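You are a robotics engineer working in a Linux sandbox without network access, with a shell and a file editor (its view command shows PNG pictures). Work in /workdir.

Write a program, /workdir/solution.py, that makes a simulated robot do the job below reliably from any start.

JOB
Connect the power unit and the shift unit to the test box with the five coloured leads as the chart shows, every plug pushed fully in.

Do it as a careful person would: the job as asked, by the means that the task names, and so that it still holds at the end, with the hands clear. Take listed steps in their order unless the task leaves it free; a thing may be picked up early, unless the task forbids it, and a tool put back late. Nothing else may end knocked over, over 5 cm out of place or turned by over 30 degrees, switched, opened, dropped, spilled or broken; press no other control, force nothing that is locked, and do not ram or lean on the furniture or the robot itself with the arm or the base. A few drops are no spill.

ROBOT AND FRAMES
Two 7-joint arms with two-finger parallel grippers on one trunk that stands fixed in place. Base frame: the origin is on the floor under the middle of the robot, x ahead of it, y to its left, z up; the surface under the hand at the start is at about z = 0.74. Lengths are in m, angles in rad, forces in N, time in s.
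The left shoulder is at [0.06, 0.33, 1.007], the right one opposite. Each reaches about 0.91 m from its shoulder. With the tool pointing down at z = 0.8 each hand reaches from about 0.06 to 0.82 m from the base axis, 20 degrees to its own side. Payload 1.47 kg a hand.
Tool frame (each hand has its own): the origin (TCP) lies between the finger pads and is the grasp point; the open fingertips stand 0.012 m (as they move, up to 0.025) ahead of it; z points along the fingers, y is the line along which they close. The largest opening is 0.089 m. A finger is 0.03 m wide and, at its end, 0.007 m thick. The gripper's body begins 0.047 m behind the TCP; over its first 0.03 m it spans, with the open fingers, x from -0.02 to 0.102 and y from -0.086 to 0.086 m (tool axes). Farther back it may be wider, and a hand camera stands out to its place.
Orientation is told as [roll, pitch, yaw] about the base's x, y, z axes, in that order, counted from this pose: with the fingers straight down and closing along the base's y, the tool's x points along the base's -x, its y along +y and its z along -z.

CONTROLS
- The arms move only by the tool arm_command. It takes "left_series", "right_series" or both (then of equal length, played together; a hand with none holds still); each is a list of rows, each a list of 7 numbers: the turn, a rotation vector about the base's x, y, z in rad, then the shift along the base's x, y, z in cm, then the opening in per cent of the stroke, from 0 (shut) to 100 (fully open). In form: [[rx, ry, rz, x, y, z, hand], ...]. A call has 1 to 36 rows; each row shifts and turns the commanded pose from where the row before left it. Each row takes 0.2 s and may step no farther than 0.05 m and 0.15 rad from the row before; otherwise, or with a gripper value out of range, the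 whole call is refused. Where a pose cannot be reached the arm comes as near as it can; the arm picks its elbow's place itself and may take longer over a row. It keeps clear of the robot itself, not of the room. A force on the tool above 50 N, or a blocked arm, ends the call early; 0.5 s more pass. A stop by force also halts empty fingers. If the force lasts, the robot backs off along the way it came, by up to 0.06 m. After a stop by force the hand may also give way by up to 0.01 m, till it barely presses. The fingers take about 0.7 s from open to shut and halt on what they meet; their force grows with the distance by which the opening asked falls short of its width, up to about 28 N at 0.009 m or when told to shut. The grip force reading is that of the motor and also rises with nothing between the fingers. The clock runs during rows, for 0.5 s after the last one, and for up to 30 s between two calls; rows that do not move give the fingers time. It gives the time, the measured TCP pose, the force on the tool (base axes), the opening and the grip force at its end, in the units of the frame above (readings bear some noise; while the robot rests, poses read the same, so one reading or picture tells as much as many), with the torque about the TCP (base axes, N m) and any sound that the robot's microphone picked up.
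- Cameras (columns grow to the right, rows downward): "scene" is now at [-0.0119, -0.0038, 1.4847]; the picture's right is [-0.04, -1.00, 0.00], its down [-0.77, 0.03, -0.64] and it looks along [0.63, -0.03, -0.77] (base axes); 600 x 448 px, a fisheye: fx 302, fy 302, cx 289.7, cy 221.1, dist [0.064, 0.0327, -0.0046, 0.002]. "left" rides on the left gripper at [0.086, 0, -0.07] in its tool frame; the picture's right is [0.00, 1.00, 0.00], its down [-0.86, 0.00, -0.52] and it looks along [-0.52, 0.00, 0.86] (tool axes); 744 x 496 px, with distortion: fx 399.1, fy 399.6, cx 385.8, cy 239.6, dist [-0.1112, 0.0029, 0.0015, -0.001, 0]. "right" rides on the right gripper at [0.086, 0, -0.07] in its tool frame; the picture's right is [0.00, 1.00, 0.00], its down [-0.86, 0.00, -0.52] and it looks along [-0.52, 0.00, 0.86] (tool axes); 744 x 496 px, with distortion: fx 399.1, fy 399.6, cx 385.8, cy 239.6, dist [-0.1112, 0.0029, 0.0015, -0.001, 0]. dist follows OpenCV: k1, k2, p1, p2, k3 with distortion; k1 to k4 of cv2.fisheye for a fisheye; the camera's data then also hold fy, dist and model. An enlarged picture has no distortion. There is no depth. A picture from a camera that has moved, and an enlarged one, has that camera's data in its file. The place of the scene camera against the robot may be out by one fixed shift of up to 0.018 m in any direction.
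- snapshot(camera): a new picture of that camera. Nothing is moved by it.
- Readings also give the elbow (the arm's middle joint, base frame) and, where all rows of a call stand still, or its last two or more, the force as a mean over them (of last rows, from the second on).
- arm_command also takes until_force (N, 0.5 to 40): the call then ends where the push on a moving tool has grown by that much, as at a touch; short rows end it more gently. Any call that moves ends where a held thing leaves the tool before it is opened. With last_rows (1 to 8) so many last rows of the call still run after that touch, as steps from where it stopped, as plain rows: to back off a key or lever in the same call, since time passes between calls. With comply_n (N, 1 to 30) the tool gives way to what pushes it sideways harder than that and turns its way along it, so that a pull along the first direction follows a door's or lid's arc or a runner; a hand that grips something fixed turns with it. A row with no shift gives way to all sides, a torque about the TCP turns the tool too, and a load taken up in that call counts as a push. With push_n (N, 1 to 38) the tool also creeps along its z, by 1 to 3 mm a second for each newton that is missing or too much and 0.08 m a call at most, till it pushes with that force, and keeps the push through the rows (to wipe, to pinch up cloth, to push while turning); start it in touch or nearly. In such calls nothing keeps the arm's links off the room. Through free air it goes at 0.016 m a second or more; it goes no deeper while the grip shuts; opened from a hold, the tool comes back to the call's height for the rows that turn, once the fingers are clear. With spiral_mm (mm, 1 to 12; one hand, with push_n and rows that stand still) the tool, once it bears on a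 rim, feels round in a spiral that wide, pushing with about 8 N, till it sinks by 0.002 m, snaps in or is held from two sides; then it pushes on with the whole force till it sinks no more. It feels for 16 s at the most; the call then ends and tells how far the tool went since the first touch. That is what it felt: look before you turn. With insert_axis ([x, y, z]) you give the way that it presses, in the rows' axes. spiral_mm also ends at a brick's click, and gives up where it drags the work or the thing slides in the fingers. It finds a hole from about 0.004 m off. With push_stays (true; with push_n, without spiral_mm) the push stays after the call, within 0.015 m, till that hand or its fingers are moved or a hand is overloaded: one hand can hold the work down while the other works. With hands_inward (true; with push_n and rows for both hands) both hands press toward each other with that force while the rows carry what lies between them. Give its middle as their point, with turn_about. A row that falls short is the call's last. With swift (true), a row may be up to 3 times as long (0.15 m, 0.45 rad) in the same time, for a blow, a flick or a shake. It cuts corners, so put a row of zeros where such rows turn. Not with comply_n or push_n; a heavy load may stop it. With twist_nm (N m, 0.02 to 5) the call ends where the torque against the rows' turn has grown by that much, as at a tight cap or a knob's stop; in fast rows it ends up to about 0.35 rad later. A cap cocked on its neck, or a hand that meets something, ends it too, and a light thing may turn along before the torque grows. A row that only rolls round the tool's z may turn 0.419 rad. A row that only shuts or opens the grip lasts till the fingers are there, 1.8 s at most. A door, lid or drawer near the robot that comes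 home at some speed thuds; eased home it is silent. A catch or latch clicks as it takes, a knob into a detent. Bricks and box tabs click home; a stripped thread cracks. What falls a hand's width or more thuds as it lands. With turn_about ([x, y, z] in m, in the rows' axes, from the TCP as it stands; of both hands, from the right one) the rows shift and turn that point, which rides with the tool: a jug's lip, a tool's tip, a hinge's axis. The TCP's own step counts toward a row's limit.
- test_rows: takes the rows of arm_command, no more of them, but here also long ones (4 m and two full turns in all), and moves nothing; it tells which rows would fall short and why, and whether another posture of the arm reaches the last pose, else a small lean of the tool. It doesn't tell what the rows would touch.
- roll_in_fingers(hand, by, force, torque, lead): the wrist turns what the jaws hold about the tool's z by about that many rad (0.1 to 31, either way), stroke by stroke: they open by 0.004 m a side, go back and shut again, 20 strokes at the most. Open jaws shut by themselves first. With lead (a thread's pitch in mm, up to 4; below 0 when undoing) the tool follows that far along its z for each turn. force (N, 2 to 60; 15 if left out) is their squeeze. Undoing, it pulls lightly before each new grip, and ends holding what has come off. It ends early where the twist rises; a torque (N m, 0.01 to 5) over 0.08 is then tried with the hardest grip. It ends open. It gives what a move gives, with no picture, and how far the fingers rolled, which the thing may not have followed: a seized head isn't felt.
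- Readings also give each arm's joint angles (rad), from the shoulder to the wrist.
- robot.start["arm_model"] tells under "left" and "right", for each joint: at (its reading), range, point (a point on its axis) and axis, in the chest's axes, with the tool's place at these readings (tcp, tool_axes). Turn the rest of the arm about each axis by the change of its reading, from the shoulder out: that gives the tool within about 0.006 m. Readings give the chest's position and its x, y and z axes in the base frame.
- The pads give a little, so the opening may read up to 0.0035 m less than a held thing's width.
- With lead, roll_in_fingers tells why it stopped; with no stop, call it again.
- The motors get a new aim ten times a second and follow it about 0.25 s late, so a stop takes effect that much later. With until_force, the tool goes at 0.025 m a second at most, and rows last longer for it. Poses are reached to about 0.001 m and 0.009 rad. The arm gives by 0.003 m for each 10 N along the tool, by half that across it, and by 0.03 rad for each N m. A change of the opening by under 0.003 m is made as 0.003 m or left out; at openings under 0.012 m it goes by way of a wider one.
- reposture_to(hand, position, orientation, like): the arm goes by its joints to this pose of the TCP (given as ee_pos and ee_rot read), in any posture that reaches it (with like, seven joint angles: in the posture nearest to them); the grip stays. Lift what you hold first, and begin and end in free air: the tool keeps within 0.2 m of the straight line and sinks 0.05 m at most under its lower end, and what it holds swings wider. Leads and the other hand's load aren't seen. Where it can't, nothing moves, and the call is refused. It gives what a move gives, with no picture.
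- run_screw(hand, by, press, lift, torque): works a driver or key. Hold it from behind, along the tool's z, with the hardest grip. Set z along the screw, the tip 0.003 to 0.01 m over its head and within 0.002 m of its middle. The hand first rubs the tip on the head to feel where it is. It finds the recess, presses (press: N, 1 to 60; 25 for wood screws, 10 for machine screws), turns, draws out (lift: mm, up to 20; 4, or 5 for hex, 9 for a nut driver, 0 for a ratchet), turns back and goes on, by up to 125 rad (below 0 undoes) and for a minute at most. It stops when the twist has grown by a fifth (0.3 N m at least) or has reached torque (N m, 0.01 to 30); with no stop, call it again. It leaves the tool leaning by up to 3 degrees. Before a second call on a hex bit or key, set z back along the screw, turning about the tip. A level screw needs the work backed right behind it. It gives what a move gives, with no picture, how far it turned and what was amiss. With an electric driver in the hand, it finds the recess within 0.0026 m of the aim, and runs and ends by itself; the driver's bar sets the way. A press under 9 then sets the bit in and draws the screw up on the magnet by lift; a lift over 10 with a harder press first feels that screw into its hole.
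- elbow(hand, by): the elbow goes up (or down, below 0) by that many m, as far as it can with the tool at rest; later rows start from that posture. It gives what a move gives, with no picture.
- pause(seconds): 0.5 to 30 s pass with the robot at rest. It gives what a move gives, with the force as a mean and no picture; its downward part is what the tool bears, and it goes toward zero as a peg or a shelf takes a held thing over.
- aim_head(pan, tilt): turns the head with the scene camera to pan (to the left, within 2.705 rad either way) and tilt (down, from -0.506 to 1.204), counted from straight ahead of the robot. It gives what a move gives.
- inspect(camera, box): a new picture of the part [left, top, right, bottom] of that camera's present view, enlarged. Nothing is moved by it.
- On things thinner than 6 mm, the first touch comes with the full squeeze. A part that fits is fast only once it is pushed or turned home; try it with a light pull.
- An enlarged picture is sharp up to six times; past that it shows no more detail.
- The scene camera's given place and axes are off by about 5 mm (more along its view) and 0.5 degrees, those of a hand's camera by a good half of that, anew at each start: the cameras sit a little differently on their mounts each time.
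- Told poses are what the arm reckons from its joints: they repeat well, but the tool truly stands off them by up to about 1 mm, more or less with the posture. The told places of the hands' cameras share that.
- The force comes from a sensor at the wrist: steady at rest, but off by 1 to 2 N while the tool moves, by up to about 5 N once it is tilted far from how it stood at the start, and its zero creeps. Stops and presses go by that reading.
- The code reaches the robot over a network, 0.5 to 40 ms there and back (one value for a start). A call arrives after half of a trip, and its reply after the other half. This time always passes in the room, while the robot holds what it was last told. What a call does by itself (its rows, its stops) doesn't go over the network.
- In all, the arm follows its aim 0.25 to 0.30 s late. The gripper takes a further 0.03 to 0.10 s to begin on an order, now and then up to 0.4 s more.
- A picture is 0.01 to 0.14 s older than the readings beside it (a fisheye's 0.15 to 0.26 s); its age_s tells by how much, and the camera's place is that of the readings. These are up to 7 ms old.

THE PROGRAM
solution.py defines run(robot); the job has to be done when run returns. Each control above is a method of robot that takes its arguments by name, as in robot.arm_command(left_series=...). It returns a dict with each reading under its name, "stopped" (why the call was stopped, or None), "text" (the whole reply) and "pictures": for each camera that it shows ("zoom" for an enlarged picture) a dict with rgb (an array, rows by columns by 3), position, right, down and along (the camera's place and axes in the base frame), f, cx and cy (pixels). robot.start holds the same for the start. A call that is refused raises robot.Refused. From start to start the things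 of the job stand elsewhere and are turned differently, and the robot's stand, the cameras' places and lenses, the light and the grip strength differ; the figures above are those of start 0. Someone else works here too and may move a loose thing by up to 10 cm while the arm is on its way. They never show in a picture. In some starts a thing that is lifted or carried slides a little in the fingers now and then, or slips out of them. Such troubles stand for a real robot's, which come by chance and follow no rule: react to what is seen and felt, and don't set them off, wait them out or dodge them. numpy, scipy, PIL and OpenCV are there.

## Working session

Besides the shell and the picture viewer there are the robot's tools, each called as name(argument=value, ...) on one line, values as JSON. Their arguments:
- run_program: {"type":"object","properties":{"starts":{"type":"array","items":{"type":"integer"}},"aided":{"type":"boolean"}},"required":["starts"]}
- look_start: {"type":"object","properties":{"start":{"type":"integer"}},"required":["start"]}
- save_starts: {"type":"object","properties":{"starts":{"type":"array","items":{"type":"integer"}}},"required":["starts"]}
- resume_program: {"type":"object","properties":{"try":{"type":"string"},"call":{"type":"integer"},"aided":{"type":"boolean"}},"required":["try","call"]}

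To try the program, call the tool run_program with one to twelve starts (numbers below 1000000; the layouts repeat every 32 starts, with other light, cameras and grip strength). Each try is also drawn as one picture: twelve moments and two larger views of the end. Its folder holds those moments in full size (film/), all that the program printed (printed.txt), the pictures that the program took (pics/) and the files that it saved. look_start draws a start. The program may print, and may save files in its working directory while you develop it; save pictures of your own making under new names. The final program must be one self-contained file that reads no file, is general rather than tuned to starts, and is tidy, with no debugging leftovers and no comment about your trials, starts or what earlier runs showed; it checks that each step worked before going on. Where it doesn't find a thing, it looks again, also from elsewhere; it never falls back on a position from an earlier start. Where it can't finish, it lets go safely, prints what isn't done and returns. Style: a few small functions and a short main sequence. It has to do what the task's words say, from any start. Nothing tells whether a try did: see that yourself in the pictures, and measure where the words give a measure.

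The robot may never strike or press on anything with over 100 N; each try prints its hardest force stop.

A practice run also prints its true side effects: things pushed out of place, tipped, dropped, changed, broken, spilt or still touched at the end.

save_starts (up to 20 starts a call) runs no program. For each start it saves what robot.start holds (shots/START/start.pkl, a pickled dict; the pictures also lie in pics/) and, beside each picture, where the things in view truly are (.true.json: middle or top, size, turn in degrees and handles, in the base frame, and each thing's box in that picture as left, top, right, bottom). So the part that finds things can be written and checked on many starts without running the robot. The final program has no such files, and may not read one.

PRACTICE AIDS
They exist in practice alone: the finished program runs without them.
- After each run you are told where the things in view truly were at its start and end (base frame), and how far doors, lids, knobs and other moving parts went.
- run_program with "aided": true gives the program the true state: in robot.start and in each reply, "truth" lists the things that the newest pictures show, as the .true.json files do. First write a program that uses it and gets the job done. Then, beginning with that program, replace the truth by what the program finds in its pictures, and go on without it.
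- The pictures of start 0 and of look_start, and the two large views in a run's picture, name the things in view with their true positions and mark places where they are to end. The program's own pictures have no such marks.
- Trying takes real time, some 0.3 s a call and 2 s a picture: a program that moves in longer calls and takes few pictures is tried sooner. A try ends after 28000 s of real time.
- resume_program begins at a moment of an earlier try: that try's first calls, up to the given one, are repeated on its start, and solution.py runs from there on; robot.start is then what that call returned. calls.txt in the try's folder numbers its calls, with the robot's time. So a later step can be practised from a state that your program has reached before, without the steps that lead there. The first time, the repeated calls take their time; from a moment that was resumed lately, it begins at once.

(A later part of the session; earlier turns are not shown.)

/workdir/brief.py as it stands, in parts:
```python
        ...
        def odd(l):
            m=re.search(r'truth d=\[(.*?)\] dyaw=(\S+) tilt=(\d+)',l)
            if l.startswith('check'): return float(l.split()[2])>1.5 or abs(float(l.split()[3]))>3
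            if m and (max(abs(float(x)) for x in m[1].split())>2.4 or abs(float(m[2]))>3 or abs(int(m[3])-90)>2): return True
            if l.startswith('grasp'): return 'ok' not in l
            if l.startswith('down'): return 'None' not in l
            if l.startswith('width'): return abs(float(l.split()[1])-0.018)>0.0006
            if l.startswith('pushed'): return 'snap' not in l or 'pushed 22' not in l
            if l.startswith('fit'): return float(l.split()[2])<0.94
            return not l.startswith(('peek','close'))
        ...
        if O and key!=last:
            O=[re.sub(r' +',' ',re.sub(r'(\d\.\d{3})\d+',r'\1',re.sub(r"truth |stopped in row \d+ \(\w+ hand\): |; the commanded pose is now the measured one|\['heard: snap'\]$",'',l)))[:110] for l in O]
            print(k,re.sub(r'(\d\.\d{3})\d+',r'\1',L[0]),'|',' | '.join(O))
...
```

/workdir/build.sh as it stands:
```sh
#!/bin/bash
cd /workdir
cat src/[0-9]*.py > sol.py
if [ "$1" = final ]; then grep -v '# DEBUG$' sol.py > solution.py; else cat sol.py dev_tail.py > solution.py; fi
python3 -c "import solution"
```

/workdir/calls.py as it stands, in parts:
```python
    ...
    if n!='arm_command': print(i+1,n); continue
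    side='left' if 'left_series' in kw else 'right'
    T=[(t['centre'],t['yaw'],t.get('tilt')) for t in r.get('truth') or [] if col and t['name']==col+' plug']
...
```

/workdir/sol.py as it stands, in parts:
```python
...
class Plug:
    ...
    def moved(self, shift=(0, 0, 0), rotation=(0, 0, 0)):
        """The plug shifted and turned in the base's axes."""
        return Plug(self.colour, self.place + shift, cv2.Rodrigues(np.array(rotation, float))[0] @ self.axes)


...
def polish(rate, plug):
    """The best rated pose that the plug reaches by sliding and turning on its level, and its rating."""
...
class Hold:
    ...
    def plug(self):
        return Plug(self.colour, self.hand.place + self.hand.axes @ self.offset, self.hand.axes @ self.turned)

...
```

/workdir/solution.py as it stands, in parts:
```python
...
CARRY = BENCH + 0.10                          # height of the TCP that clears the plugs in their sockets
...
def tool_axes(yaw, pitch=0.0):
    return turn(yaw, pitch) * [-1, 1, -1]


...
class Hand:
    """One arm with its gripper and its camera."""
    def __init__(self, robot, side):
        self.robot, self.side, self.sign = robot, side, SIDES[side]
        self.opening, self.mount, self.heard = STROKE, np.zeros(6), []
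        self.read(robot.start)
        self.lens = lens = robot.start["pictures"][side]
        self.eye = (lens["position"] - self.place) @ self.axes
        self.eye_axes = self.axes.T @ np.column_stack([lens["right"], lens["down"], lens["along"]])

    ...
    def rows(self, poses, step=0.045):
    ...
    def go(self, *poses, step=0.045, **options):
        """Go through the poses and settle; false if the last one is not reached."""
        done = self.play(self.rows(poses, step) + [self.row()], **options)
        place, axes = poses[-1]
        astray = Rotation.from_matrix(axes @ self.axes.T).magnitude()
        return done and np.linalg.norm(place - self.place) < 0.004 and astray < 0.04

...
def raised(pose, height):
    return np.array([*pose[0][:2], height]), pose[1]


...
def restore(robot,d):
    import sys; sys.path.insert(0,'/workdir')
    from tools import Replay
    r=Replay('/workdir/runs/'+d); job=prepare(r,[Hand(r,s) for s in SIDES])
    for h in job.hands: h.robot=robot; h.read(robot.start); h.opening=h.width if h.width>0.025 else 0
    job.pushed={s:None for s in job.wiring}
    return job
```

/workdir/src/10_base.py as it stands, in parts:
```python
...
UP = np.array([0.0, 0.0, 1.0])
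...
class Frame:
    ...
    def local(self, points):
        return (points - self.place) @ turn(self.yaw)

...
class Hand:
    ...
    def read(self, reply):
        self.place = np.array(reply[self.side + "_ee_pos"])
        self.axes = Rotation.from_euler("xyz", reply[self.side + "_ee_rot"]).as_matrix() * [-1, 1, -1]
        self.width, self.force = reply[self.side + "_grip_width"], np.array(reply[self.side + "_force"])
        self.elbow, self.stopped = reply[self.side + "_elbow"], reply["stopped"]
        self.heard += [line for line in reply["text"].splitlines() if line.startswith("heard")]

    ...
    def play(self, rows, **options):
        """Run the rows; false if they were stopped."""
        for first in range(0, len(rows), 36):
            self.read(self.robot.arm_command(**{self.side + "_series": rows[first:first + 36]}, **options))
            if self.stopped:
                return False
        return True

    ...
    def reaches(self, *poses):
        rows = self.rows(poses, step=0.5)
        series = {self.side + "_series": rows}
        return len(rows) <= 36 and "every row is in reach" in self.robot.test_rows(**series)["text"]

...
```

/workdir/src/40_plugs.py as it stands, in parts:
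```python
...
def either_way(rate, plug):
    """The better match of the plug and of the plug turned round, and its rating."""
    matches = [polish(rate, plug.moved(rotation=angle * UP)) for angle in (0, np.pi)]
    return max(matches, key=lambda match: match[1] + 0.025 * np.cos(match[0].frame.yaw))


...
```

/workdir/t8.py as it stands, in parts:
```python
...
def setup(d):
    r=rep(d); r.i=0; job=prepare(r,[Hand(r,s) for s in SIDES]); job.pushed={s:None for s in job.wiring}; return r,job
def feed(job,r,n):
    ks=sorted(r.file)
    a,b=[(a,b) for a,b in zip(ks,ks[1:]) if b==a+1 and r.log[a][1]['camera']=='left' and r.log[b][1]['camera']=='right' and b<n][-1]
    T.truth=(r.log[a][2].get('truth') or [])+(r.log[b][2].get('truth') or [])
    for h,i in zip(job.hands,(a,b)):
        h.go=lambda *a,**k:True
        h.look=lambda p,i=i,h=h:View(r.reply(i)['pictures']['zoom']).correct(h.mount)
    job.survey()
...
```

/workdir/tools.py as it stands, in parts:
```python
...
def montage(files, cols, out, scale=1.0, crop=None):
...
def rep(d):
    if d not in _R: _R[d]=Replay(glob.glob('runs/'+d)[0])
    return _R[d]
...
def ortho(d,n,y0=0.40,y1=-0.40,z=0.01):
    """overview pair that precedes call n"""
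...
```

```bash
cd /workdir && ls src src_v3 && grep -c -E "either_way|ELBOW_OUT|drawn_along|def withdraw|drag_cost" sol.py && ./build.sh && grep "^PLUG" runs/022_start1/log.txt | head -5 && python3 t8.py $(grep "^PLUG" runs/022_start1/log.txt | sed -n '2,5p;10p' | awk '{print "022_start1:"$NF}') 2>&1 | cut -c1-150
```

```text
src:
10_base.py
20_panel.py
30_chart.py
40_plugs.py
50_plan.py
60_hands.py
90_main.py

src_v3:
10_base.py
20_panel.py
30_chart.py
40_plugs.py
50_plan.py
60_hands.py
90_main.py
10
PLUG white right [-0.1024 -0.0631] 11 -> -0.045 45 
PLUG black right [-0.056  -0.2018] -37 -> -0.091 65 
PLUG black right [-0.0965 -0.2389] -43 -> -0.245 85 
PLUG white right [-0.0521 -0.1153] 2 -> -0.295 105 
PLUG white right [-0.0662 -0.0722] 32 -> -0.295 122 
022_start1 65 1 9 next white [-0.078 -0.144]
   close [0.4 0. ] 0.6 0.82 truth d=[-0.2 -0.4  0. ] dyaw=0 tilt=90
   grasp (0, -5.0, 0.0, False, 'ok') 14
   spot [0. 0.] 0.8
022_start1 85 2 8 next black [-0.097 -0.239]
   close [0.  1.2] 0.4 0.82 truth d=[ 0.4 -0.4  0. ] dyaw=-0 tilt=90
   grasp (0, -5.0, -0.0, False, 'ok') 14
   spot [0. 0.] 0.8
022_start1 105 3 7 next white [-0.052 -0.115]
   close [ 0.6 -0.3] -0.3 0.84 truth d=[0.4 0.7 0. ] dyaw=-1 tilt=89
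   grasp (95, -1.0, 0.0, False, 'slide') 15
   spot [  0. -25.] 0.7
022_start1 122 3 7 next white [-0.066 -0.072]
   close [-0.2 -0.8] 0.1 0.83 truth d=[0.4 0.9 1. ] dyaw=0 tilt=86
   grasp (101, 7.0, -0.0, False, 'slide') 14
   spot [-50.   12.5] 0.7
022_start1 214 5 5 next white [-0.033 -0.112]
   close [ 0.3 -0.1] -0.3 0.87 truth d=[0.3 0.9 0. ] dyaw=1 tilt=90
   grasp (102, -17.0, -0.0, False, 'slide') 15
   spot [-25.  -37.5] 0.6
```

```bash
cd /workdir && python3 t14.py 022 2>&1 | cut -c1-120 | awk 'NR==1 || !/start1 (2[3-9][0-9]|[3-9][0-9][0-9]) /' | head -50
```

```text
multiprocessing.pool.RemoteTraceback: 
"""
Traceback (most recent call last):
  File "/workdir/t14.py", line 5, in one
    r,job=setup(d); out=[]; txt=open('runs/%s/log.txt'%d).read(); seen=set()
          ~~~~~^^^
  File "/workdir/t8.py", line 10, in setup
    r=rep(d); r.i=0; job=prepare(r,[Hand(r,s) for s in SIDES]); job.pushed={s:None for s in job.wiring}; return r,job
                         ~~~~~~~^^^^^^^^^^^^^^^^^^^^^^^^^^^^^^
  File "/workdir/solution.py", line 1121, in prepare
    hand.step_aside()
    ~~~~~~~~~~~~~~~^^
  File "/workdir/solution.py", line 206, in step_aside
    self.read(self.robot.reposture_to(
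              ~~~~~~~~~~~~~~~~~~~~~~~^
  File "/workdir/tools.py", line 55, in call
    assert n==name,(s.i,n,name)
           ^^^^^^^
AssertionError: (2, 'aim_head', 'reposture_to')
"""

The above exception was the direct cause of the following exception:

Traceback (most recent call last):
  File "/workdir/t14.py", line 24, in <module>
    R=sum(Pool(6).map(one,[d[5:] for d in sorted(glob.glob('runs/%s_*'%sys.argv[1])) if 'PLUG' in open(d+'/log.txt').rea
          ~~~~~~~~~~~^^^^^^^^^^^^^^^^^^^^^^^^^^^^^^^^^^^^^^^^^^^^^^^^^^^^^^^^^^^^^^^^^^^^^^^^^^^^^^^^^^^^^^^^^^^^^^^^^^^
AssertionError: (2, 'aim_head', 'reposture_to')
```

```bash
cd /workdir && sed -i "s/            assert n==name,(s.i,n,name)/            if name=='reposture_to'!=n: raise s.Refused()\n            assert n==name,(s.i,n,name)/" tools.py && python3 t14.py 022 2>&1 | cut -c1-120 | awk 'NR==1 || !/start1 (2[3-9][0-9]|[3-9][0-9][0-9]) /' | head -40
```

```text
705
022_start14 100 white [-9.0, -1.0] 175
022_start14 115 white [1.0, 2.0] 91
022_start14 181 white [-7.0, -0.0] -172
022_start14 210 white missed [-0.182, -0.054]
022_start14 414 white [0.0, 1.0] 27
022_start14 435 white [-10.0, -1.0] -177
022_start14 456 white [-10.0, -1.0] 176
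022_start14 474 white [-9.0, -2.0] 178
022_start14 516 white [3.0, -4.0] 20
022_start14 538 white [-10.0, 0.0] 178
022_start14 558 white [-11.0, 0.0] 175
022_start14 576 white [-10.0, 0.0] 175
022_start14 592 white [-10.0, 1.0] 174
022_start14 613 white [-10.0, 1.0] 174
022_start14 635 white [-11.0, 0.0] 84
022_start14 666 white [-11.0, 0.0] 87
022_start14 729 white [-11.0, 1.0] 86
022_start14 746 white [-12.0, 1.0] 88
022_start15 128 black [12.0, -6.0] -7
022_start19 45 yellow [-11.0, -0.0] -179
```

```bash
cd /workdir && python3 - <<'E' 2>&1 | tail -8
from t8 import *
r,job=setup('022_start19'); job.pushed={}
oe=S.either_way
def ew(rate,plug):
    m=[polish(rate,plug.moved(rotation=a*UP)) for a in (0,np.pi)]
    if plug.colour=='yellow': sys.stderr.write(str([(job.panel.local(p.place)[:2],round(np.degrees(p.frame.yaw)),round(x,2)) for p,x in m])+'\n')
    return oe(rate,plug)
S.either_way=ew
with contextlib.redirect_stdout(io.StringIO()): feed(job,r,45)
montage([ortho('022_start19',45),ortho('022_start15',128)],2,'view/a.png')
E
```

```text
[(array([-0.028,  0.225]), -12, np.float64(0.38)), (array([-0.027,  0.227]), 146, np.float64(0.47))]
[(array([-0.058,  0.18 ]), -32, np.float64(0.79)), (array([-0.057,  0.179]), 148, np.float64(0.61))]
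[(array([-0.112,  0.207]), -13, np.float64(-0.05)), (array([-0.109,  0.208]), -177, np.float64(-0.12))]
```

View /workdir/view/a.png

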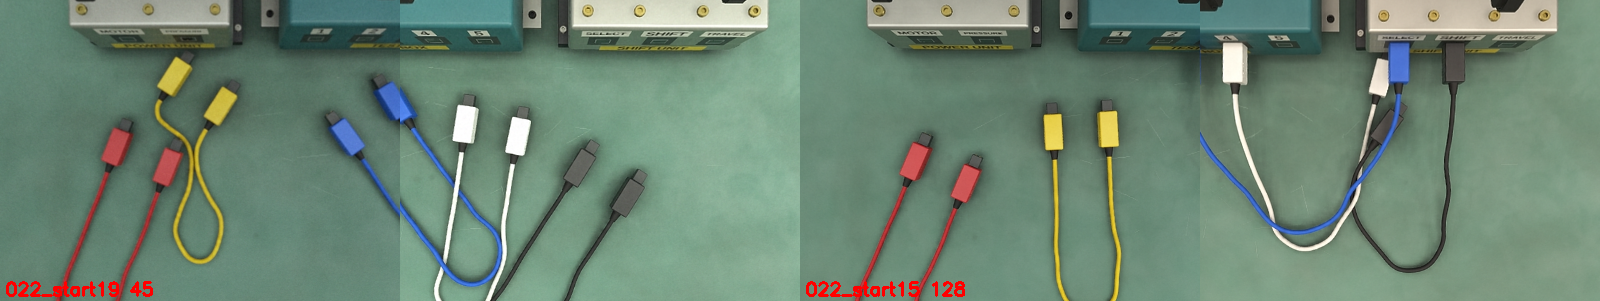

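```bash
cd /workdir && sed -i 's/match\[1\] + 0.025 \* np.cos/match[1] + 0.05 * np.cos/' src/40_plugs.py && ./build.sh && cat > ok.py <<'E'
# judge tries by the true end places that the aided replies gave
import sys,glob,pickle,numpy as np,re
for d in sorted(glob.glob('runs/%s_*'%sys.argv[1]),key=lambda d:int(d.split('start')[1])):
    t=open(d+'/log.txt').read()
    print(d[5:],'attempts',t.count('PLUG '),'slide',t.count("'slide'"),'drag',t.count("'drag'"),'lift',t.count("'lift'"),'none',t.count('grasp None'),'hung',t.count('hung'),'reseat',t.count('reseat'),t.splitlines()[-1])
E
sed -i "s/if l.startswith('down'): return 'None' not in l/if l.startswith('down'): return 'None' not in l or abs(float(l.split()[1]))>0.002/; s/the commanded pose is now the measured one|/the commanded pose is now the measured one|the force on the tool changed by as much as was asked.*? got|/" brief.py
```

```text
(no output)
```

run_program(starts=[1,14,16,33,46,47], aided=true)

```text
start 1: the program ran to its end; ended at 438 s after 256 calls; force stops 0; side effects: none; picture: runs/028_start1/film.png
truly, at the start (base frame, m): red lead middle [0.33, 0.372, 0.743]; red plug middle [0.442, 0.321, 0.747], turned -128.0 degrees; red plug middle [0.408, 0.276, 0.747], turned -128.0 degrees; yellow lead middle [0.296, 0.19, 0.743]; yellow plug middle [0.418, 0.177, 0.747], turned -109.0 degrees; yellow plug middle [0.399, 0.124, 0.747], turned -109.0 degrees; blue lead middle [0.282, 0.014, 0.743]; blue plug middle [0.406, 0.014, 0.747], turned -77.0 degrees; blue plug middle [0.393, 0.068, 0.747], turned -77.0 degrees; white lead middle [0.267, -0.114, 0.744]; white plug middle [0.39, -0.117, 0.748], turned -78.0 degrees; white plug middle [0.379, -0.062, 0.747],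 turned -80.0 degrees; black lead middle [0.304, -0.166, 0.744]; black plug middle [0.392, -0.252, 0.747], turned -120.0 degrees; black plug middle [0.422, -0.204, 0.747], turned -122.0 degrees
truly, at the end (base frame, m): red lead middle [0.359, 0.154, 0.763]; red plug middle [0.463, 0.263, 0.782], turned -90.0 degrees; red plug middle [0.463, 0.045, 0.782], turned -90.0 degrees; yellow lead middle [0.348, 0.148, 0.763]; yellow plug middle [0.463, 0.207, 0.782], turned -90.0 degrees; yellow plug middle [0.463, 0.09, 0.782], turned -90.0 degrees; blue lead middle [0.354, -0.097, 0.767]; blue plug middle [0.463, -0.195, 0.782], turned -90.0 degrees; blue plug middle [0.463, 0.0, 0.782], turned -90.0 degrees; white lead middle [0.365, -0.17, 0.767]; white plug middle [0.463, -0.294, 0.782], turned -91.0 degrees; white plug middle [0.463, -0.045, 0.782], turned -89.0 degrees; black lead middle [0.35, -0.168, 0.763]; black plug middle [0.463, -0.245, 0.782], turned -90.0 degrees; black plug middle [0.463, -0.09, 0.782], turned -89.0 degrees
! filled 10 setbacks 0 proud 0

start 14: the program ran to its end; ended at 1456 s after 861 calls; force stops 0; side effects: none; picture: runs/028_start14/film.png
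truly, at the start (base frame, m): red lead middle [0.353, 0.184, 0.743]; red plug middle [0.468, 0.229, 0.747], turned -82.0 degrees; red plug middle [0.476, 0.173, 0.747], turned -82.0 degrees; yellow lead middle [0.377, 0.061, 0.743]; yellow plug middle [0.486, 0.115, 0.747], turned -74.0 degrees; yellow plug middle [0.501, 0.062, 0.747], turned -81.0 degrees; blue lead middle [0.383, -0.059, 0.743]; blue plug middle [0.507, -0.07, 0.747], turned -81.0 degrees; blue plug middle [0.496, -0.014, 0.747], turned -85.0 degrees; white lead middle [0.408, -0.2, 0.744]; white plug middle [0.538, -0.193, 0.747], turned -78.0 degrees; white plug middle [0.508, -0.142, 0.747], turned -79.0 degrees; black lead middle [0.395, -0.239, 0.744]; black plug middle [0.499, -0.31, 0.747], turned -110.0 degrees; black plug middle [0.515, -0.25, 0.747], turned -111.0 degrees
truly, at the end (base frame, m): red lead middle [0.457, 0.104, 0.768]; red plug middle [0.563, 0.213, 0.782], turned -89.0 degrees; red plug middle [0.563, -0.005, 0.782], turned -91.0 degrees; yellow lead middle [0.448, 0.099, 0.762]; yellow plug middle [0.563, 0.157, 0.782], turned -90.0 degrees; yellow plug middle [0.563, 0.04, 0.782], turned -90.0 degrees; blue lead middle [0.464, -0.161, 0.765]; blue plug middle [0.563, -0.244, 0.782], turned -91.0 degrees; blue plug middle [0.562, -0.05, 0.781], turned -90.0 degrees; white lead middle [0.47, -0.211, 0.769]; white plug middle [0.563, -0.344, 0.782], turned -92.0 degrees; white plug middle [0.563, -0.095, 0.783], turned -90.0 degrees; black lead middle [0.45, -0.219, 0.761]; black plug middle [0.563, -0.295, 0.782], turned -91.0 degrees; black plug middle [0.563, -0.14, 0.782], turned -88.0 degrees
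! filled 10 setbacks 33 proud 0

start 16: the program ran to its end; ended at 432 s after 255 calls; force stops 0; side effects: none; picture: runs/028_start16/film.png
truly, at the start (base frame, m): red lead middle [0.332, 0.187, 0.743]; red plug middle [0.455, 0.174, 0.747], turned -109.0 degrees; red plug middle [0.436, 0.121, 0.747], turned -109.0 degrees; yellow lead middle [0.293, 0.021, 0.743]; yellow plug middle [0.412, 0.049, 0.747], turned -90.0 degrees; yellow plug middle [0.412, -0.007, 0.747], turned -90.0 degrees; blue lead middle [0.261, -0.109, 0.743]; blue plug middle [0.375, -0.154, 0.747], turned -99.0 degrees; blue plug middle [0.383, -0.099, 0.747], turned -99.0 degrees; white lead middle [0.304, -0.218, 0.743]; white plug middle [0.423, -0.248, 0.747], turned -91.0 degrees; white plug middle [0.424, -0.192, 0.747], turned -91.0 degrees; black lead middle [0.328, -0.431, 0.743]; black plug middle [0.442, -0.386, 0.747], turned -55.0 degrees; black plug middle [0.411, -0.34, 0.747], turned -55.0 degrees
truly, at the end (base frame, m): red lead middle [0.358, 0.054, 0.768]; red plug middle [0.463, 0.163, 0.782], turned -90.0 degrees; red plug middle [0.463, -0.055, 0.782], turned -91.0 degrees; yellow lead middle [0.348, 0.05, 0.762]; yellow plug middle [0.463, 0.107, 0.782], turned -90.0 degrees; yellow plug middle [0.463, -0.01, 0.782], turned -90.0 degrees; blue lead middle [0.355, -0.197, 0.762]; blue plug middle [0.463, -0.295, 0.782], turned -91.0 degrees; blue plug middle [0.463, -0.1, 0.782], turned -89.0 degrees; white lead middle [0.365, -0.27, 0.768]; white plug middle [0.463, -0.395, 0.782], turned -90.0 degrees; white plug middle [0.463, -0.145, 0.782], turned -90.0 degrees; black lead middle [0.35, -0.268, 0.763]; black plug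 middle [0.463, -0.345, 0.782], turned -90.0 degrees; black plug middle [0.463, -0.19, 0.782], turned -90.0 degrees
! filled 10 setbacks 0 proud 0

start 33: the program ran to its end; ended at 453 s after 257 calls; force stops 0; side effects: none; picture: runs/028_start33/film.png
truly, at the start (base frame, m): red lead middle [0.33, 0.372, 0.743]; red plug middle [0.442, 0.321, 0.747], turned -128.0 degrees; red plug middle [0.408, 0.276, 0.747], turned -128.0 degrees; yellow lead middle [0.296, 0.19, 0.743]; yellow plug middle [0.418, 0.177, 0.747], turned -109.0 degrees; yellow plug middle [0.399, 0.124, 0.747], turned -109.0 degrees; blue lead middle [0.282, 0.014, 0.743]; blue plug middle [0.406, 0.014, 0.747], turned -77.0 degrees; blue plug middle [0.393, 0.068, 0.747], turned -77.0 degrees; white lead middle [0.267, -0.114, 0.744]; white plug middle [0.39, -0.117, 0.748], turned -78.0 degrees; white plug middle [0.379, -0.062, 0.747], turned -80.0 degrees; black lead middle [0.304, -0.166, 0.744]; black plug middle [0.392, -0.252, 0.747], turned -120.0 degrees; black plug middle [0.422, -0.204, 0.747], turned -122.0 degrees
truly, at the end (base frame, m): red lead middle [0.358, 0.156, 0.762]; red plug middle [0.463, 0.263, 0.782], turned -90.0 degrees; red plug middle [0.462, 0.046, 0.781], turned -92.0 degrees; yellow lead middle [0.348, 0.148, 0.762]; yellow plug middle [0.463, 0.207, 0.782], turned -90.0 degrees; yellow plug middle [0.463, 0.09, 0.782], turned -90.0 degrees; blue lead middle [0.354, -0.098, 0.767]; blue plug middle [0.463, -0.195, 0.782], turned -90.0 degrees; blue plug middle [0.463, 0.0, 0.782], turned -90.0 degrees; white lead middle [0.365, -0.17, 0.767]; white plug middle [0.463, -0.294, 0.782], turned -90.0 degrees; white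 plug middle [0.463, -0.045, 0.782], turned -89.0 degrees; black lead middle [0.35, -0.167, 0.763]; black plug middle [0.463, -0.245, 0.782], turned -90.0 degrees; black plug middle [0.463, -0.09, 0.782], turned -90.0 degrees
! filled 10 setbacks 0 proud 0

start 46: the program ran to its end; ended at 882 s after 664 calls; force stops 0; side effects: none; picture: runs/028_start46/film.png
truly, at the start (base frame, m): red lead middle [0.353, 0.184, 0.743]; red plug middle [0.468, 0.229, 0.747], turned -82.0 degrees; red plug middle [0.476, 0.173, 0.747], turned -82.0 degrees; yellow lead middle [0.377, 0.061, 0.743]; yellow plug middle [0.486, 0.115, 0.747], turned -74.0 degrees; yellow plug middle [0.501, 0.062, 0.747], turned -81.0 degrees; blue lead middle [0.383, -0.059, 0.743]; blue plug middle [0.507, -0.07, 0.747], turned -81.0 degrees; blue plug middle [0.496, -0.014, 0.747], turned -85.0 degrees; white lead middle [0.408, -0.2, 0.744]; white plug middle [0.538, -0.193, 0.747], turned -78.0 degrees; white plug middle [0.508, -0.142, 0.747], turned -79.0 degrees; black lead middle [0.395, -0.239, 0.744]; black plug middle [0.499, -0.31, 0.747], turned -110.0 degrees; black plug middle [0.515, -0.25, 0.747], turned -111.0 degrees
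truly, at the end (base frame, m): red lead middle [0.457, 0.104, 0.768]; red plug middle [0.563, 0.213, 0.782], turned -89.0 degrees; red plug middle [0.563, -0.005, 0.782], turned -91.0 degrees; yellow lead middle [0.448, 0.1, 0.762]; yellow plug middle [0.563, 0.157, 0.782], turned -90.0 degrees; yellow plug middle [0.563, 0.04, 0.782], turned -90.0 degrees; blue lead middle [0.454, -0.147, 0.766]; blue plug middle [0.563, -0.244, 0.782], turned -90.0 degrees; blue plug middle [0.563, -0.05, 0.782], turned -90.0 degrees; white lead middle [0.471, -0.214, 0.763]; white plug middle [0.563, -0.344, 0.782], turned -91.0 degrees; white plug middle [0.563, -0.095, 0.782], turned -89.0 degrees; black lead middle [0.457, -0.274, 0.755]; black plug middle [0.563, -0.295, 0.782], turned -90.0 degrees; black plug middle [0.545, -0.357, 0.747], turned -135.0 degrees
! filled 9 setbacks 41 proud 4
! Not done: these plugs are not fully in: blue, black, black, white, white

start 47: the program ran to its end; ended at 489 s after 295 calls; force stops 0; side effects: none; picture: runs/028_start47/film.png
truly, at the start (base frame, m): red lead middle [0.246, 0.304, 0.743]; red plug middle [0.367, 0.282, 0.747], turned -113.0 degrees; red plug middle [0.345, 0.231, 0.747], turned -113.0 degrees; yellow lead middle [0.28, 0.11, 0.743]; yellow plug middle [0.398, 0.145, 0.747], turned -87.0 degrees; yellow plug middle [0.401, 0.089, 0.747], turned -87.0 degrees; blue lead middle [0.29, -0.064, 0.743]; blue plug middle [0.413, -0.051, 0.747], turned -71.0 degrees; blue plug middle [0.394, 0.002, 0.747], turned -71.0 degrees; white lead middle [0.277, -0.192, 0.744]; white plug middle [0.395, -0.155, 0.747], turned -59.0 degrees; white plug middle [0.366, -0.107, 0.747], turned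 -60.0 degrees; black lead middle [0.243, -0.233, 0.743]; black plug middle [0.359, -0.275, 0.747], turned -96.0 degrees; black plug middle [0.365, -0.216, 0.747], turned -96.0 degrees
truly, at the end (base frame, m): red lead middle [0.357, 0.154, 0.768]; red plug middle [0.463, 0.263, 0.782], turned -89.0 degrees; red plug middle [0.463, 0.046, 0.782], turned -90.0 degrees; yellow lead middle [0.348, 0.15, 0.762]; yellow plug middle [0.463, 0.207, 0.782], turned -90.0 degrees; yellow plug middle [0.463, 0.09, 0.782], turned -90.0 degrees; blue lead middle [0.368, -0.128, 0.768]; blue plug middle [0.463, -0.195, 0.782], turned -89.0 degrees; blue plug middle [0.463, 0.0, 0.782], turned -89.0 degrees; white lead middle [0.365, -0.165, 0.768]; white plug middle [0.463, -0.294, 0.782], turned -91.0 degrees; white plug middle [0.463, -0.045, 0.782], turned -88.0 degrees; black lead middle [0.352, -0.177, 0.763]; black plug middle [0.463, -0.245, 0.782], turned -91.0 degrees; black plug middle [0.463, -0.09, 0.782], turned -90.0 degrees
! filled 10 setbacks 2 proud 0
```

```bash
cd /workdir && python3 ok.py 028; python3 brief.py 028 46 | cut -c1-230 | head -16; python3 brief.py 028 14 | cut -c1-210 | head -24
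```

```text
028_start1 attempts 10 slide 0 drag 0 lift 0 none 0 hung 0 reseat 0 cpu 9.736532887000001
028_start14 attempts 44 slide 3 drag 5 lift 11 none 0 hung 2 reseat 0 cpu 31.733337859
028_start16 attempts 10 slide 0 drag 0 lift 0 none 0 hung 0 reseat 0 cpu 9.292103417
028_start33 attempts 10 slide 0 drag 0 lift 0 none 0 hung 0 reseat 0 cpu 9.912490368
028_start46 attempts 50 slide 0 drag 3 lift 0 none 31 hung 0 reseat 0 cpu 32.398906563000004
028_start47 attempts 12 slide 0 drag 1 lift 1 none 0 hung 0 reseat 0 cpu 10.684640631
== runs/028_start46
2 black right [-0.063 -0.299] 12 -> -0.245 85 | close [ 4.8 -6.6] -30.8 0.92 d=[-9.6 -6.5 0. ] dyaw=-11 tilt=90
4 blue right [-0.074 -0.020] 8 -> -0.195 103 | grasp (75, -38.0, -0.0, False, 'drag') 14 | width 0.003 | shove [-37. 0.] [-38. -0.]
11 black right [-0.063 -0.299] 12 -> -0.245 244 | close [ 4.9 -6.8] -30.5 0.91 d=[-9.6 -6.6 0. ] dyaw=-11 tilt=90
14 black right [-0.063 -0.300] 13 -> -0.245 274 | close [ 3.7 -4.9] -12.1 0.73 d=[-10.9 -5.8 0. ] dyaw=-31 tilt=90 | grasp None 1
15 black right [-0.063 -0.299] 12 -> -0.245 284 | close [10.6 -9.5] 152.2 0.83 d=[4.3 6.9 0. ] dyaw=166 tilt=90
16 black right [-0.063 -0.299] 12 -> -0.245 294 | close [ 3.5 -6.3] -31.3 0.93 d=[-8.9 -6.5 0. ] dyaw=-11 tilt=90 | grasp (96, -106.0, 16.0, False, 'drag') 21 | width 0.004 | shove [-37. -25.] [-37. -23.]
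18 black right [-0.037 -0.300] -25 -> -0.09 332 | grasp (134, -58.0, 2.0, [-0.0, -24.0], 'drag') 12 | swept [-0.6 -0.4] None | down 0.002  | width 0.0
19 black right [-0.030 -0.295] -34 -> -0.09 350 | grasp None 14
20 black right [-0.313  0.203] -125 -> -0.09 364 FLIP | close [-51.9 -40.7] 17.2 0.33 d=[393. 444.1 35. ] dyaw=107 tilt=89
21 black right [-0.031 -0.294] -16 -> -0.09 374 | grasp None 17
33 black right [-0.033 -0.294] -16 -> -0.09 494 | grasp None 18 | check white 1.7 -1.3 0.65 d=[-0.6 2.3 0.3] dyaw=-1 tilt=89
34 black right [-0.034  -0.294] -16 -> -0.09 504 | grasp None 17
49 black right [-0.032 -0.295 ] -16 -> -0.09 654 | grasp None 17 | Not done: these plugs are not fully in: blue, black, black, white, white
== runs/028_start14
1 black right [-0.077 -0.256] -32 -> -0.245 65 | fit 2 1.0 0.0 d=[ 0.3 -0.2 -0.6] dyaw=0 tilt=95
5 white right [-0.029 -0.070] 10 -> -0.045 147 | grasp (111, -25.0, 5.0, False, 'slide') 14 | press 0.013 True | shove [-25. 12.] [-9. 4.] : the force on the tool changed by as mu
6 white right [-0.028 -0.056] 23 -> -0.045 164 | grasp (97, -1.0, 0.0, False, 'slide') 14 | press 0.013 True | shove [-25. 12.] [-25. 11.]
7 white right [-0.032 -0.029] 42 -> -0.045 181 | grasp (82, -38.0, -0.0, False, 'drag') 14 | width 0.003 | shove [-100. 0.] [-100. 0.] | hung [ 3.9 -0.9 -0.9] [ 0.419 -0.106 0.800]
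8 white left [-0.121  0.006] 80 -> -0.045 201 | carry None [ 0.522 -0.089 0.840] [ 0.528 -0.095 0.802] 0.018 | park [ 0.503 -0.101] 28 | carry None [ 0.518 -0.091 0.840] [ 0.499 -0.103 0.767] 0.018
9 white right [-0.064 -0.014] 27 -> -0.045 221 | close [ 0.1 -1.6] 6.2 0.67 d=[-1.5 1.1 3. ] dyaw=-1 tilt=72 | grasp (85, -21.0, 0.0, [0.0, -18.0], 'lift') 14 | swept [0.1 0.6] None | width 0.0
10 white right [-0.069 -0.011] 31 -> -0.045 239 | close [ 2.4 -1.8] 5.4 0.58 d=[-3.7 1.9 3. ] dyaw=-1 tilt=73 | grasp (86, -25.0, -0.0, [0.0, -12.0], 'lift') 14 | swept [-0.2 -0.2] None | width 0.0
11 white right [-0.070 -0.004] 35 -> -0.045 257 | close [ 2. -1.8] 3.2 0.47 d=[-3.2 0.9 3. ] dyaw=-0 tilt=76 | grasp (86, -25.0, -0.0, [-0.0, -12.0], 'lift') 14 | swept [ 0.2 -0.3] None | width 0.0
16 white left [-0.070 -0.005] 45 -> -0.045 359 | close [4.9 2.3] -6.0 0.45 d=[-2.7 0.5 2. ] dyaw=0 tilt=78 | grasp (88, -25.0, -0.0, [0.0, -18.0], 'lift') 16 | swept [-0.4 -0.2] None | width 0.0
17 white right [-0.073 -0.011 ] 43 -> -0.045 377 | close [4.1 1.8] -8.4 0.49 d=[-1.9 1.1 3. ] dyaw=1 tilt=74 | grasp (88, -25.0, -0.0, [0.0, -18.0], 'lift') 15 | swept [-0.2 -0.6] None | width 0.0
18 white right [-0.072 -0.008] 27 -> -0.045 395 | close [ 1.4 -1.4] 5.7 0.55 d=[-3.2 1. 3. ] dyaw=-1 tilt=74 | grasp (102, -38.0, -0.0, [6.0, -12.0], 'drag') 15 | swept [0.5 0.4] None | width 0.0
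19 white right [-0.072 -0.007 ] 27 -> -0.045 413 | close [ 1.5 -1.2] 5.1 0.57 d=[-2.9 1.1 3. ] dyaw=-0 tilt=76 | grasp (108, -13.0, -5.0, False, 'slide') 15 | press 0.013 True | shove [ 12. -38.] [ 6. -19.] : t
20 white right [-0.073  -0.014] 26 -> -0.045 430 | close [ 1.1 -1.4] 4.9 0.67 d=[-2.1 1.4 3. ] dyaw=-0 tilt=76 | grasp (86, -25.0, 0.0, [0.0, -12.0], 'lift') 15 | swept [-0.3 -0.1] None | width 0.0 | check blue
21 white right [-0.075 -0.008] 42 -> -0.045 448 | close [5.1 1.1] -6.7 0.46 d=[-3.3 1. 3. ] dyaw=1 tilt=77 | grasp (106, -43.0, -0.0, [6.0, -18.0], 'drag') 15 | swept [ 0.2 -0.3] None | width 0.0 | check blue 1
22 white right [-0.076 -0.008] 40 -> -0.045 466 | close [5.1 1.1] -5.9 0.47 d=[-3.5 1.6 2. ] dyaw=0 tilt=78 | grasp (96, -25.0, 2.0, [-0.0, -18.0], 'lift') 15 | swept [-0.3 -0.2] None | width 0.0 | check blue 2
23 white right [-0.076 -0.009] 24 -> -0.045 484 | close [ 0.9 -1.2] 6.6 0.55 d=[-2.3 1.2 4. ] dyaw=0 tilt=75 | grasp (86, -25.0, 0.0, [-0.0, -12.0], 'lift') 16 | swept [-0. -0.3] None | width 0.0 | check blue 2
24 white right [-0.080 -0.006] 42 -> -0.045 502 | close [5. 1.2] -6.5 0.45 d=[-2.2 1.2 3. ] dyaw=1 tilt=76 | swept [-0. 0.] None | width 0.0 | check blue 1.8 -1.2 0.73 d=[-2.8 1.2 -0.1] dyaw=-4 tilt=90
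25 white right [-0.077  -0.005] 25 -> -0.045 520 | close [ 2.5 -1.3] 6.8 0.55 d=[-3.3 1.6 3. ] dyaw=-1 tilt=73 | swept [ 0. -0.1] None | width 0.0 | check blue 2.3 -0.6 0.74 d=[-2.8 1.2 -0.1] dyaw=-3 tilt=89
26 white right [-0.08   -0.010] 39 -> -0.045 538 | close [3.3 4. ] -5.0 0.51 d=[-0.7 -1.4 3. ] dyaw=-2 tilt=73 | swept [-0.2 0.2] None | width 0.0 | check blue 3.1 -2.4 0.73 d=[-2.8 2.2 -1.1] dyaw=-5 tilt=93
27 white left [-0.086 -0.000] 45 -> -0.045 556 | close [5.9 1.5] -5.6 0.46 d=[-3.1 0.9 2. ] dyaw=1 tilt=77 | swept [ 0.4 -0.3] None | width 0.0 | check blue 2.5 -0.9 0.75 d=[-3.8 2.2 0.9] dyaw=-4 tilt=88
28 white right [-0.084 -0.008] 25 -> -0.045 574 | close [ 2.3 -1.6] 7.4 0.66 d=[-3.7 1.2 3. ] dyaw=-1 tilt=72 | grasp (86, -25.0, -0.0, [-0.0, -12.0], 'lift') 16 | swept [-0.4 0.5] None | width 0.0 | check blue
29 white right [-0.084 -0.012] 24 -> -0.045 592 | close [ 0.8 -0.9] 5.7 0.73 d=[-2.4 0.8 3. ] dyaw=-1 tilt=76 | swept [-0.5 0.4] None | width 0.0 | check blue 3.5 -0.3 0.76 d=[-3.8 1.2 -0.1] dyaw=-2 tilt=89
30 white right [-0.085 -0.010] 25 -> -0.045 610 | close [ 0.9 -1.4] 5.7 0.7 d=[-2.3 1.1 3. ] dyaw=-1 tilt=75 | swept [ 0.6 -0.4] None | down 0.012  | hung [-1. -0.6 1. ] [ 0.477 -0.065 0.828] | check blue 5.0 0
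```

```bash
cd /workdir && python3 t13.py 028_start46:85 028_start46:332 028_start46:374 028_start14:147 028_start14:181 028_start14:221 028_start14:239 028_start14:520 >/dev/null; cp view/a.png view/b.png; python3 -c "
from tools import *
montage([ortho('028_start46',n,0.1,-0.43)[:230] for n in (85,332,374)]+[ortho('028_start14',n,0.1,-0.43)[:230] for n in (65,85,147,181,201,221)],3,'view/a.png')
"; grep "^PLUG" runs/028_start14/log.txt | head -6;  grep "^PLUG" runs/028_start46/log.txt | head -4; grep -A12 "^PLUG.* 221 " runs/028_start14/log.txt | grep -E "width|park|carry|down" | cut -c1-120
```

```text
PLUG black right [-0.0643 -0.1986] -21 -> -0.09 45 
PLUG black right [-0.0779 -0.2564] -32 -> -0.245 65 
PLUG blue right [-0.0734 -0.0211] 9 -> -0.195 85 
PLUG blue left [-0.0809  0.0172] 52 -> 0.0 105 
PLUG white right [-0.04   -0.1471] 17 -> -0.295 126 
PLUG white right [-0.0291 -0.0701] 10 -> -0.045 147 
PLUG white right [-0.0727 -0.0933] 12 -> -0.045 45 
PLUG white right [-0.0398 -0.1452] 14 -> -0.295 65 
PLUG black right [-0.0638 -0.2995] 12 -> -0.245 85 
PLUG black right [-0.0635 -0.2992] 12 -> -0.245 94 
   down -0.0001 None
   down 0.0011 None
   width 0.0
```

View /workdir/view/a.png

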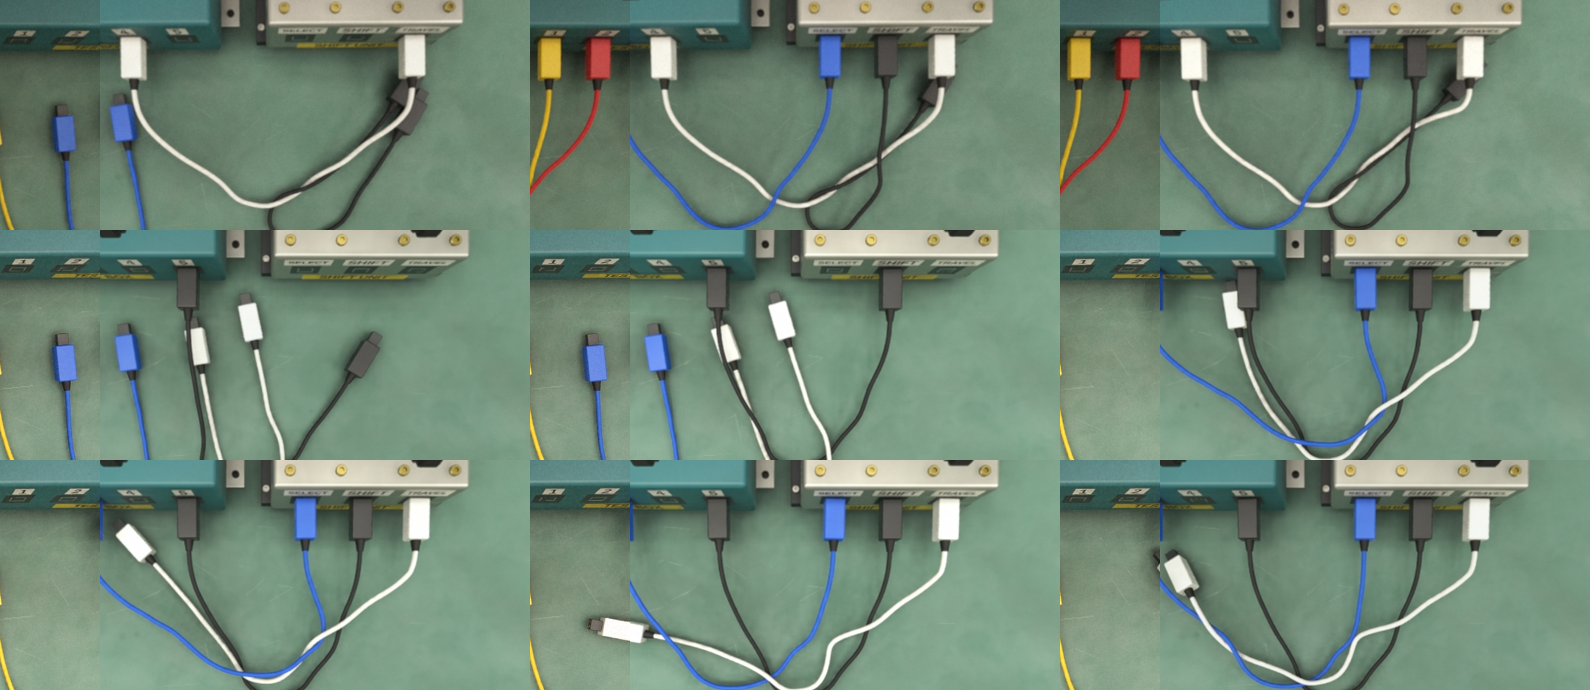

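View /workdir/view/b.png

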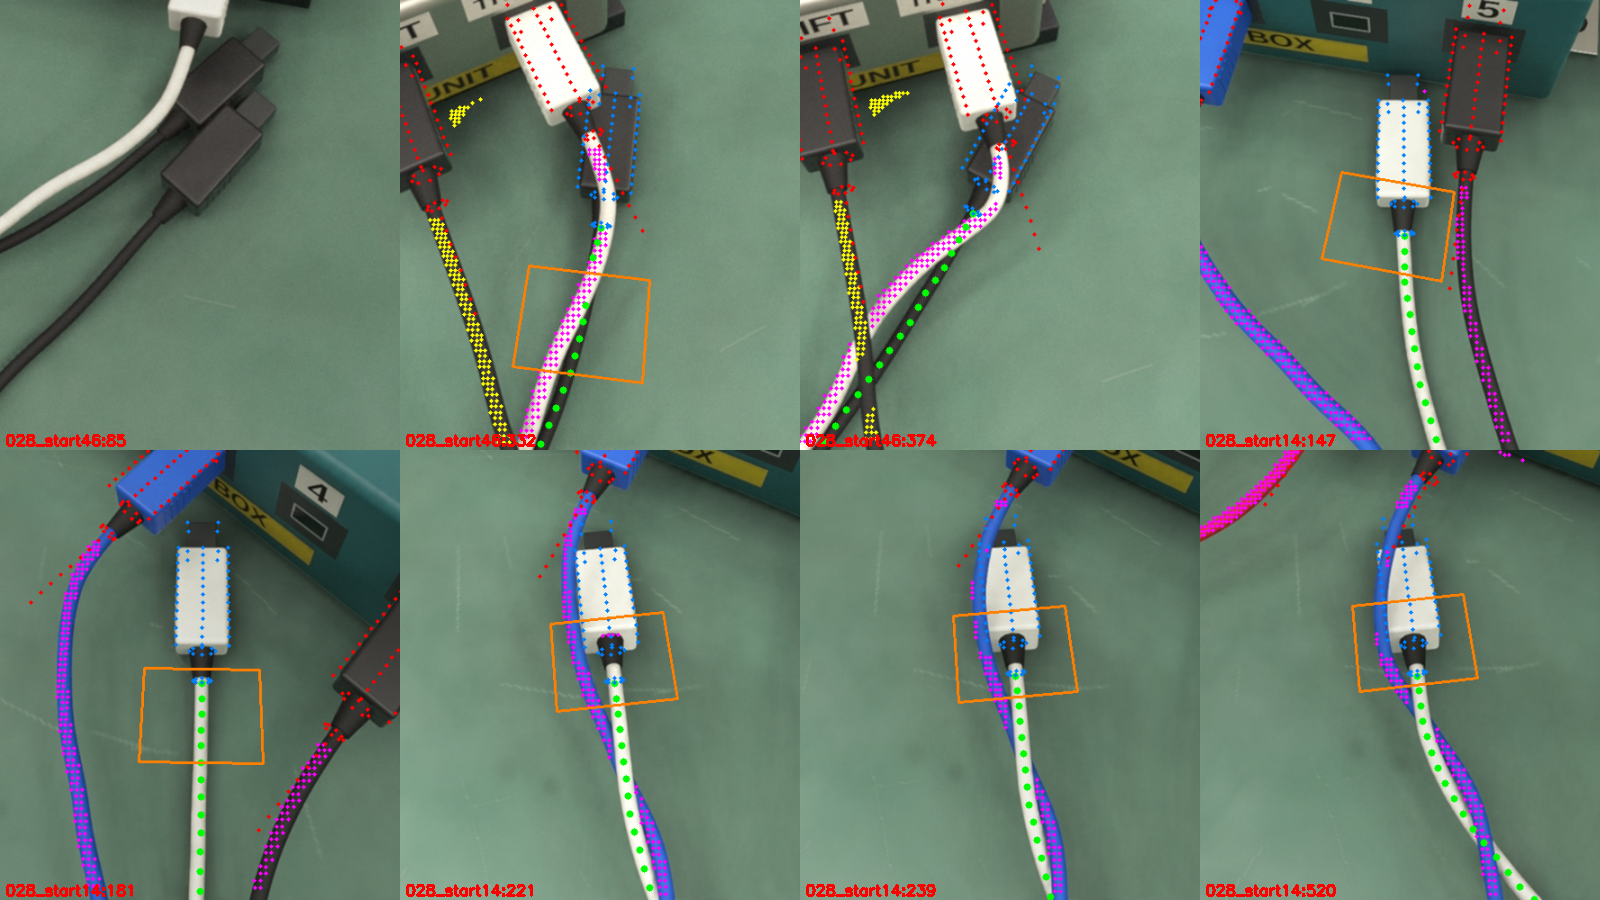

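```bash
cd /workdir && python3 - <<'E'
from tools import *
np.set_printoptions(precision=2,suppress=True,linewidth=200)
r=rep('028_start14')
for i in range(197,215):
    n,kw,rp=r.log[i]
    if n=='arm_command':
        h='left' if 'left_series' in kw else 'right'
        print(i+1,h[0],len(kw[h+'_series']),np.round(rp[h+'_ee_pos'],3),np.array(rp[h+'_ee_rot']),np.array(rp[h+'_joint angles']),np.array(rp[h+'_elbow']),' '.join(l for l in rp['text'].splitlines() if not l.startswith(('left','right','chest','head','time')))[:150])
    else: print(i+1,n,rp['text'][:260] if n=='test_rows' else '')
E
grep -h "carry None" runs/02[28]_*/log.txt runs/01[379]*/log.txt | cut -c1-100
```

```text
198 inspect 
199 inspect 
200 r 11 [ 0.3  -0.48  1.01] [ 0. -0.  0.] [ 0.77 -1.23 -0.79  2.43 -0.75  1.75 -2.87] [-0.1  -0.54  1.14] 
201 test_rows every row is in reach
202 l 12 [ 0.45 -0.04  0.9 ] [0.  0.  1.4] [ 2.96 -0.58 -2.02  1.83 -0.58  1.11 -0.6 ] [0.24 0.32 1.24] 
203 inspect 
204 l 3 [ 0.45 -0.04  0.84] [-0.   -0.    1.38] [ 2.98 -0.71 -2.06  1.87 -0.74  1.03 -0.52] [0.27 0.32 1.21] 
205 l 11 [ 0.45 -0.04  0.77] [-0.   -0.    1.38] [ 3.   -0.9  -2.09  1.87 -0.96  0.98 -0.4 ] [0.31 0.32 1.17] 
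206 l 2 [ 0.45 -0.04  0.77] [-0.   -0.    1.38] [ 3.   -0.9  -2.09  1.87 -0.96  0.98 -0.4 ] [0.31 0.32 1.17] 
207 l 3 [ 0.44 -0.04  0.84] [0.   0.   1.38] [ 2.92 -0.8  -1.94  1.88 -0.85  1.1  -0.45] [0.29 0.33 1.2 ] 
208 inspect 
209 l 13 [ 0.52 -0.09  0.84] [-0.01  0.    0.13] [ 3.06 -1.35 -1.61  1.42 -1.34  1.56 -1.68] [0.35 0.3  1.07] 
210 l 7 [ 0.52 -0.09  0.84] [-0.01  0.    0.21] [ 3.06 -1.34 -1.61  1.43 -1.34  1.56 -1.59] [0.35 0.3  1.07] 
211 l 3 [ 0.52 -0.09  0.77] [-0.01  0.    0.21] [ 3.06 -1.43 -1.71  1.46 -1.41  1.45 -1.58] [0.35 0.3  1.04] stopped in row 3 (left hand): the force on the tool changed by as much as was asked; the commanded pose now lies on the row's line, as far along as th
212 l 2 [ 0.52 -0.09  0.77] [-0.01  0.    0.21] [ 3.06 -1.43 -1.71  1.46 -1.41  1.45 -1.58] [0.35 0.3  1.04] 
213 l 5 [ 0.52 -0.09  0.85] [-0.    0.    0.22] [ 3.06 -1.31 -1.62  1.42 -1.31  1.56 -1.59] [0.35 0.3  1.08] 
214 l 7 [0.54 0.11 0.98] [ 0.   0.3 -0. ] [ 2.72 -1.21 -1.4   1.3  -1.    1.99 -2.11] [0.33 0.4  1.12] 
215 r 10 [ 0.54 -0.21  0.98] [0.  0.3 0. ] [ 2.48 -0.68 -1.9   1.51 -0.47  1.66 -2.54] [ 0.25 -0.41  1.23] 
   carry None [ 0.3676 -0.0963  0.8138] [ 0.4272 -0.0999  0.8016] 0.0179
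   carry None [ 0.3677 -0.0966  0.8249] [ 0.3717 -0.0968  0.7671] 0.0179
   carry None [ 0.3715 -0.139   0.7925] [ 0.3714 -0.1387  0.7674] 0.0179
   carry None [ 0.3728 -0.1241  0.8399] [ 0.4263 -0.195   0.8068] 0.018
   carry None [ 0.5223 -0.0891  0.8407] [ 0.5281 -0.0951  0.8028] 0.018
   carry None [ 0.5182 -0.0913  0.8402] [ 0.4993 -0.1037  0.7676] 0.018
```

```bash
cd /workdir && cat > exp_tail.py <<'E'
def _run(robot):
    hand=Hand(robot,'left'); hand.opening=0
    target=np.array([0.5281,-0.0951,0.8028]),tool_axes(0)
    poses=raised(target,CARRY),target
    print('!',robot.test_rows(left_series=hand.rows(poses,0.5))['text'][:330])
    print('!',hand.go(*poses),hand.place)
    r=robot.elbow(hand='left',by=0.15); hand.read(r); print('!',r['left_joint angles'],r['left_elbow'],hand.place)
    print('!',hand.go(target),hand.place,hand.elbow)
E
./build.sh && cat exp_tail.py >> solution.py && sed -i 's/        self.read(robot.start)/        self.read(robot.start)/' solution.py && python3 - <<'E'
s=open('/workdir/solution.py').read()
s=s.replace("    hand=Hand(robot,'left'); hand.opening=0","    hand=restore(robot,'028_start14').hands[0]; hand.opening=0")
open('/workdir/solution.py','w').write(s)
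E
```

```text
(no output)
```

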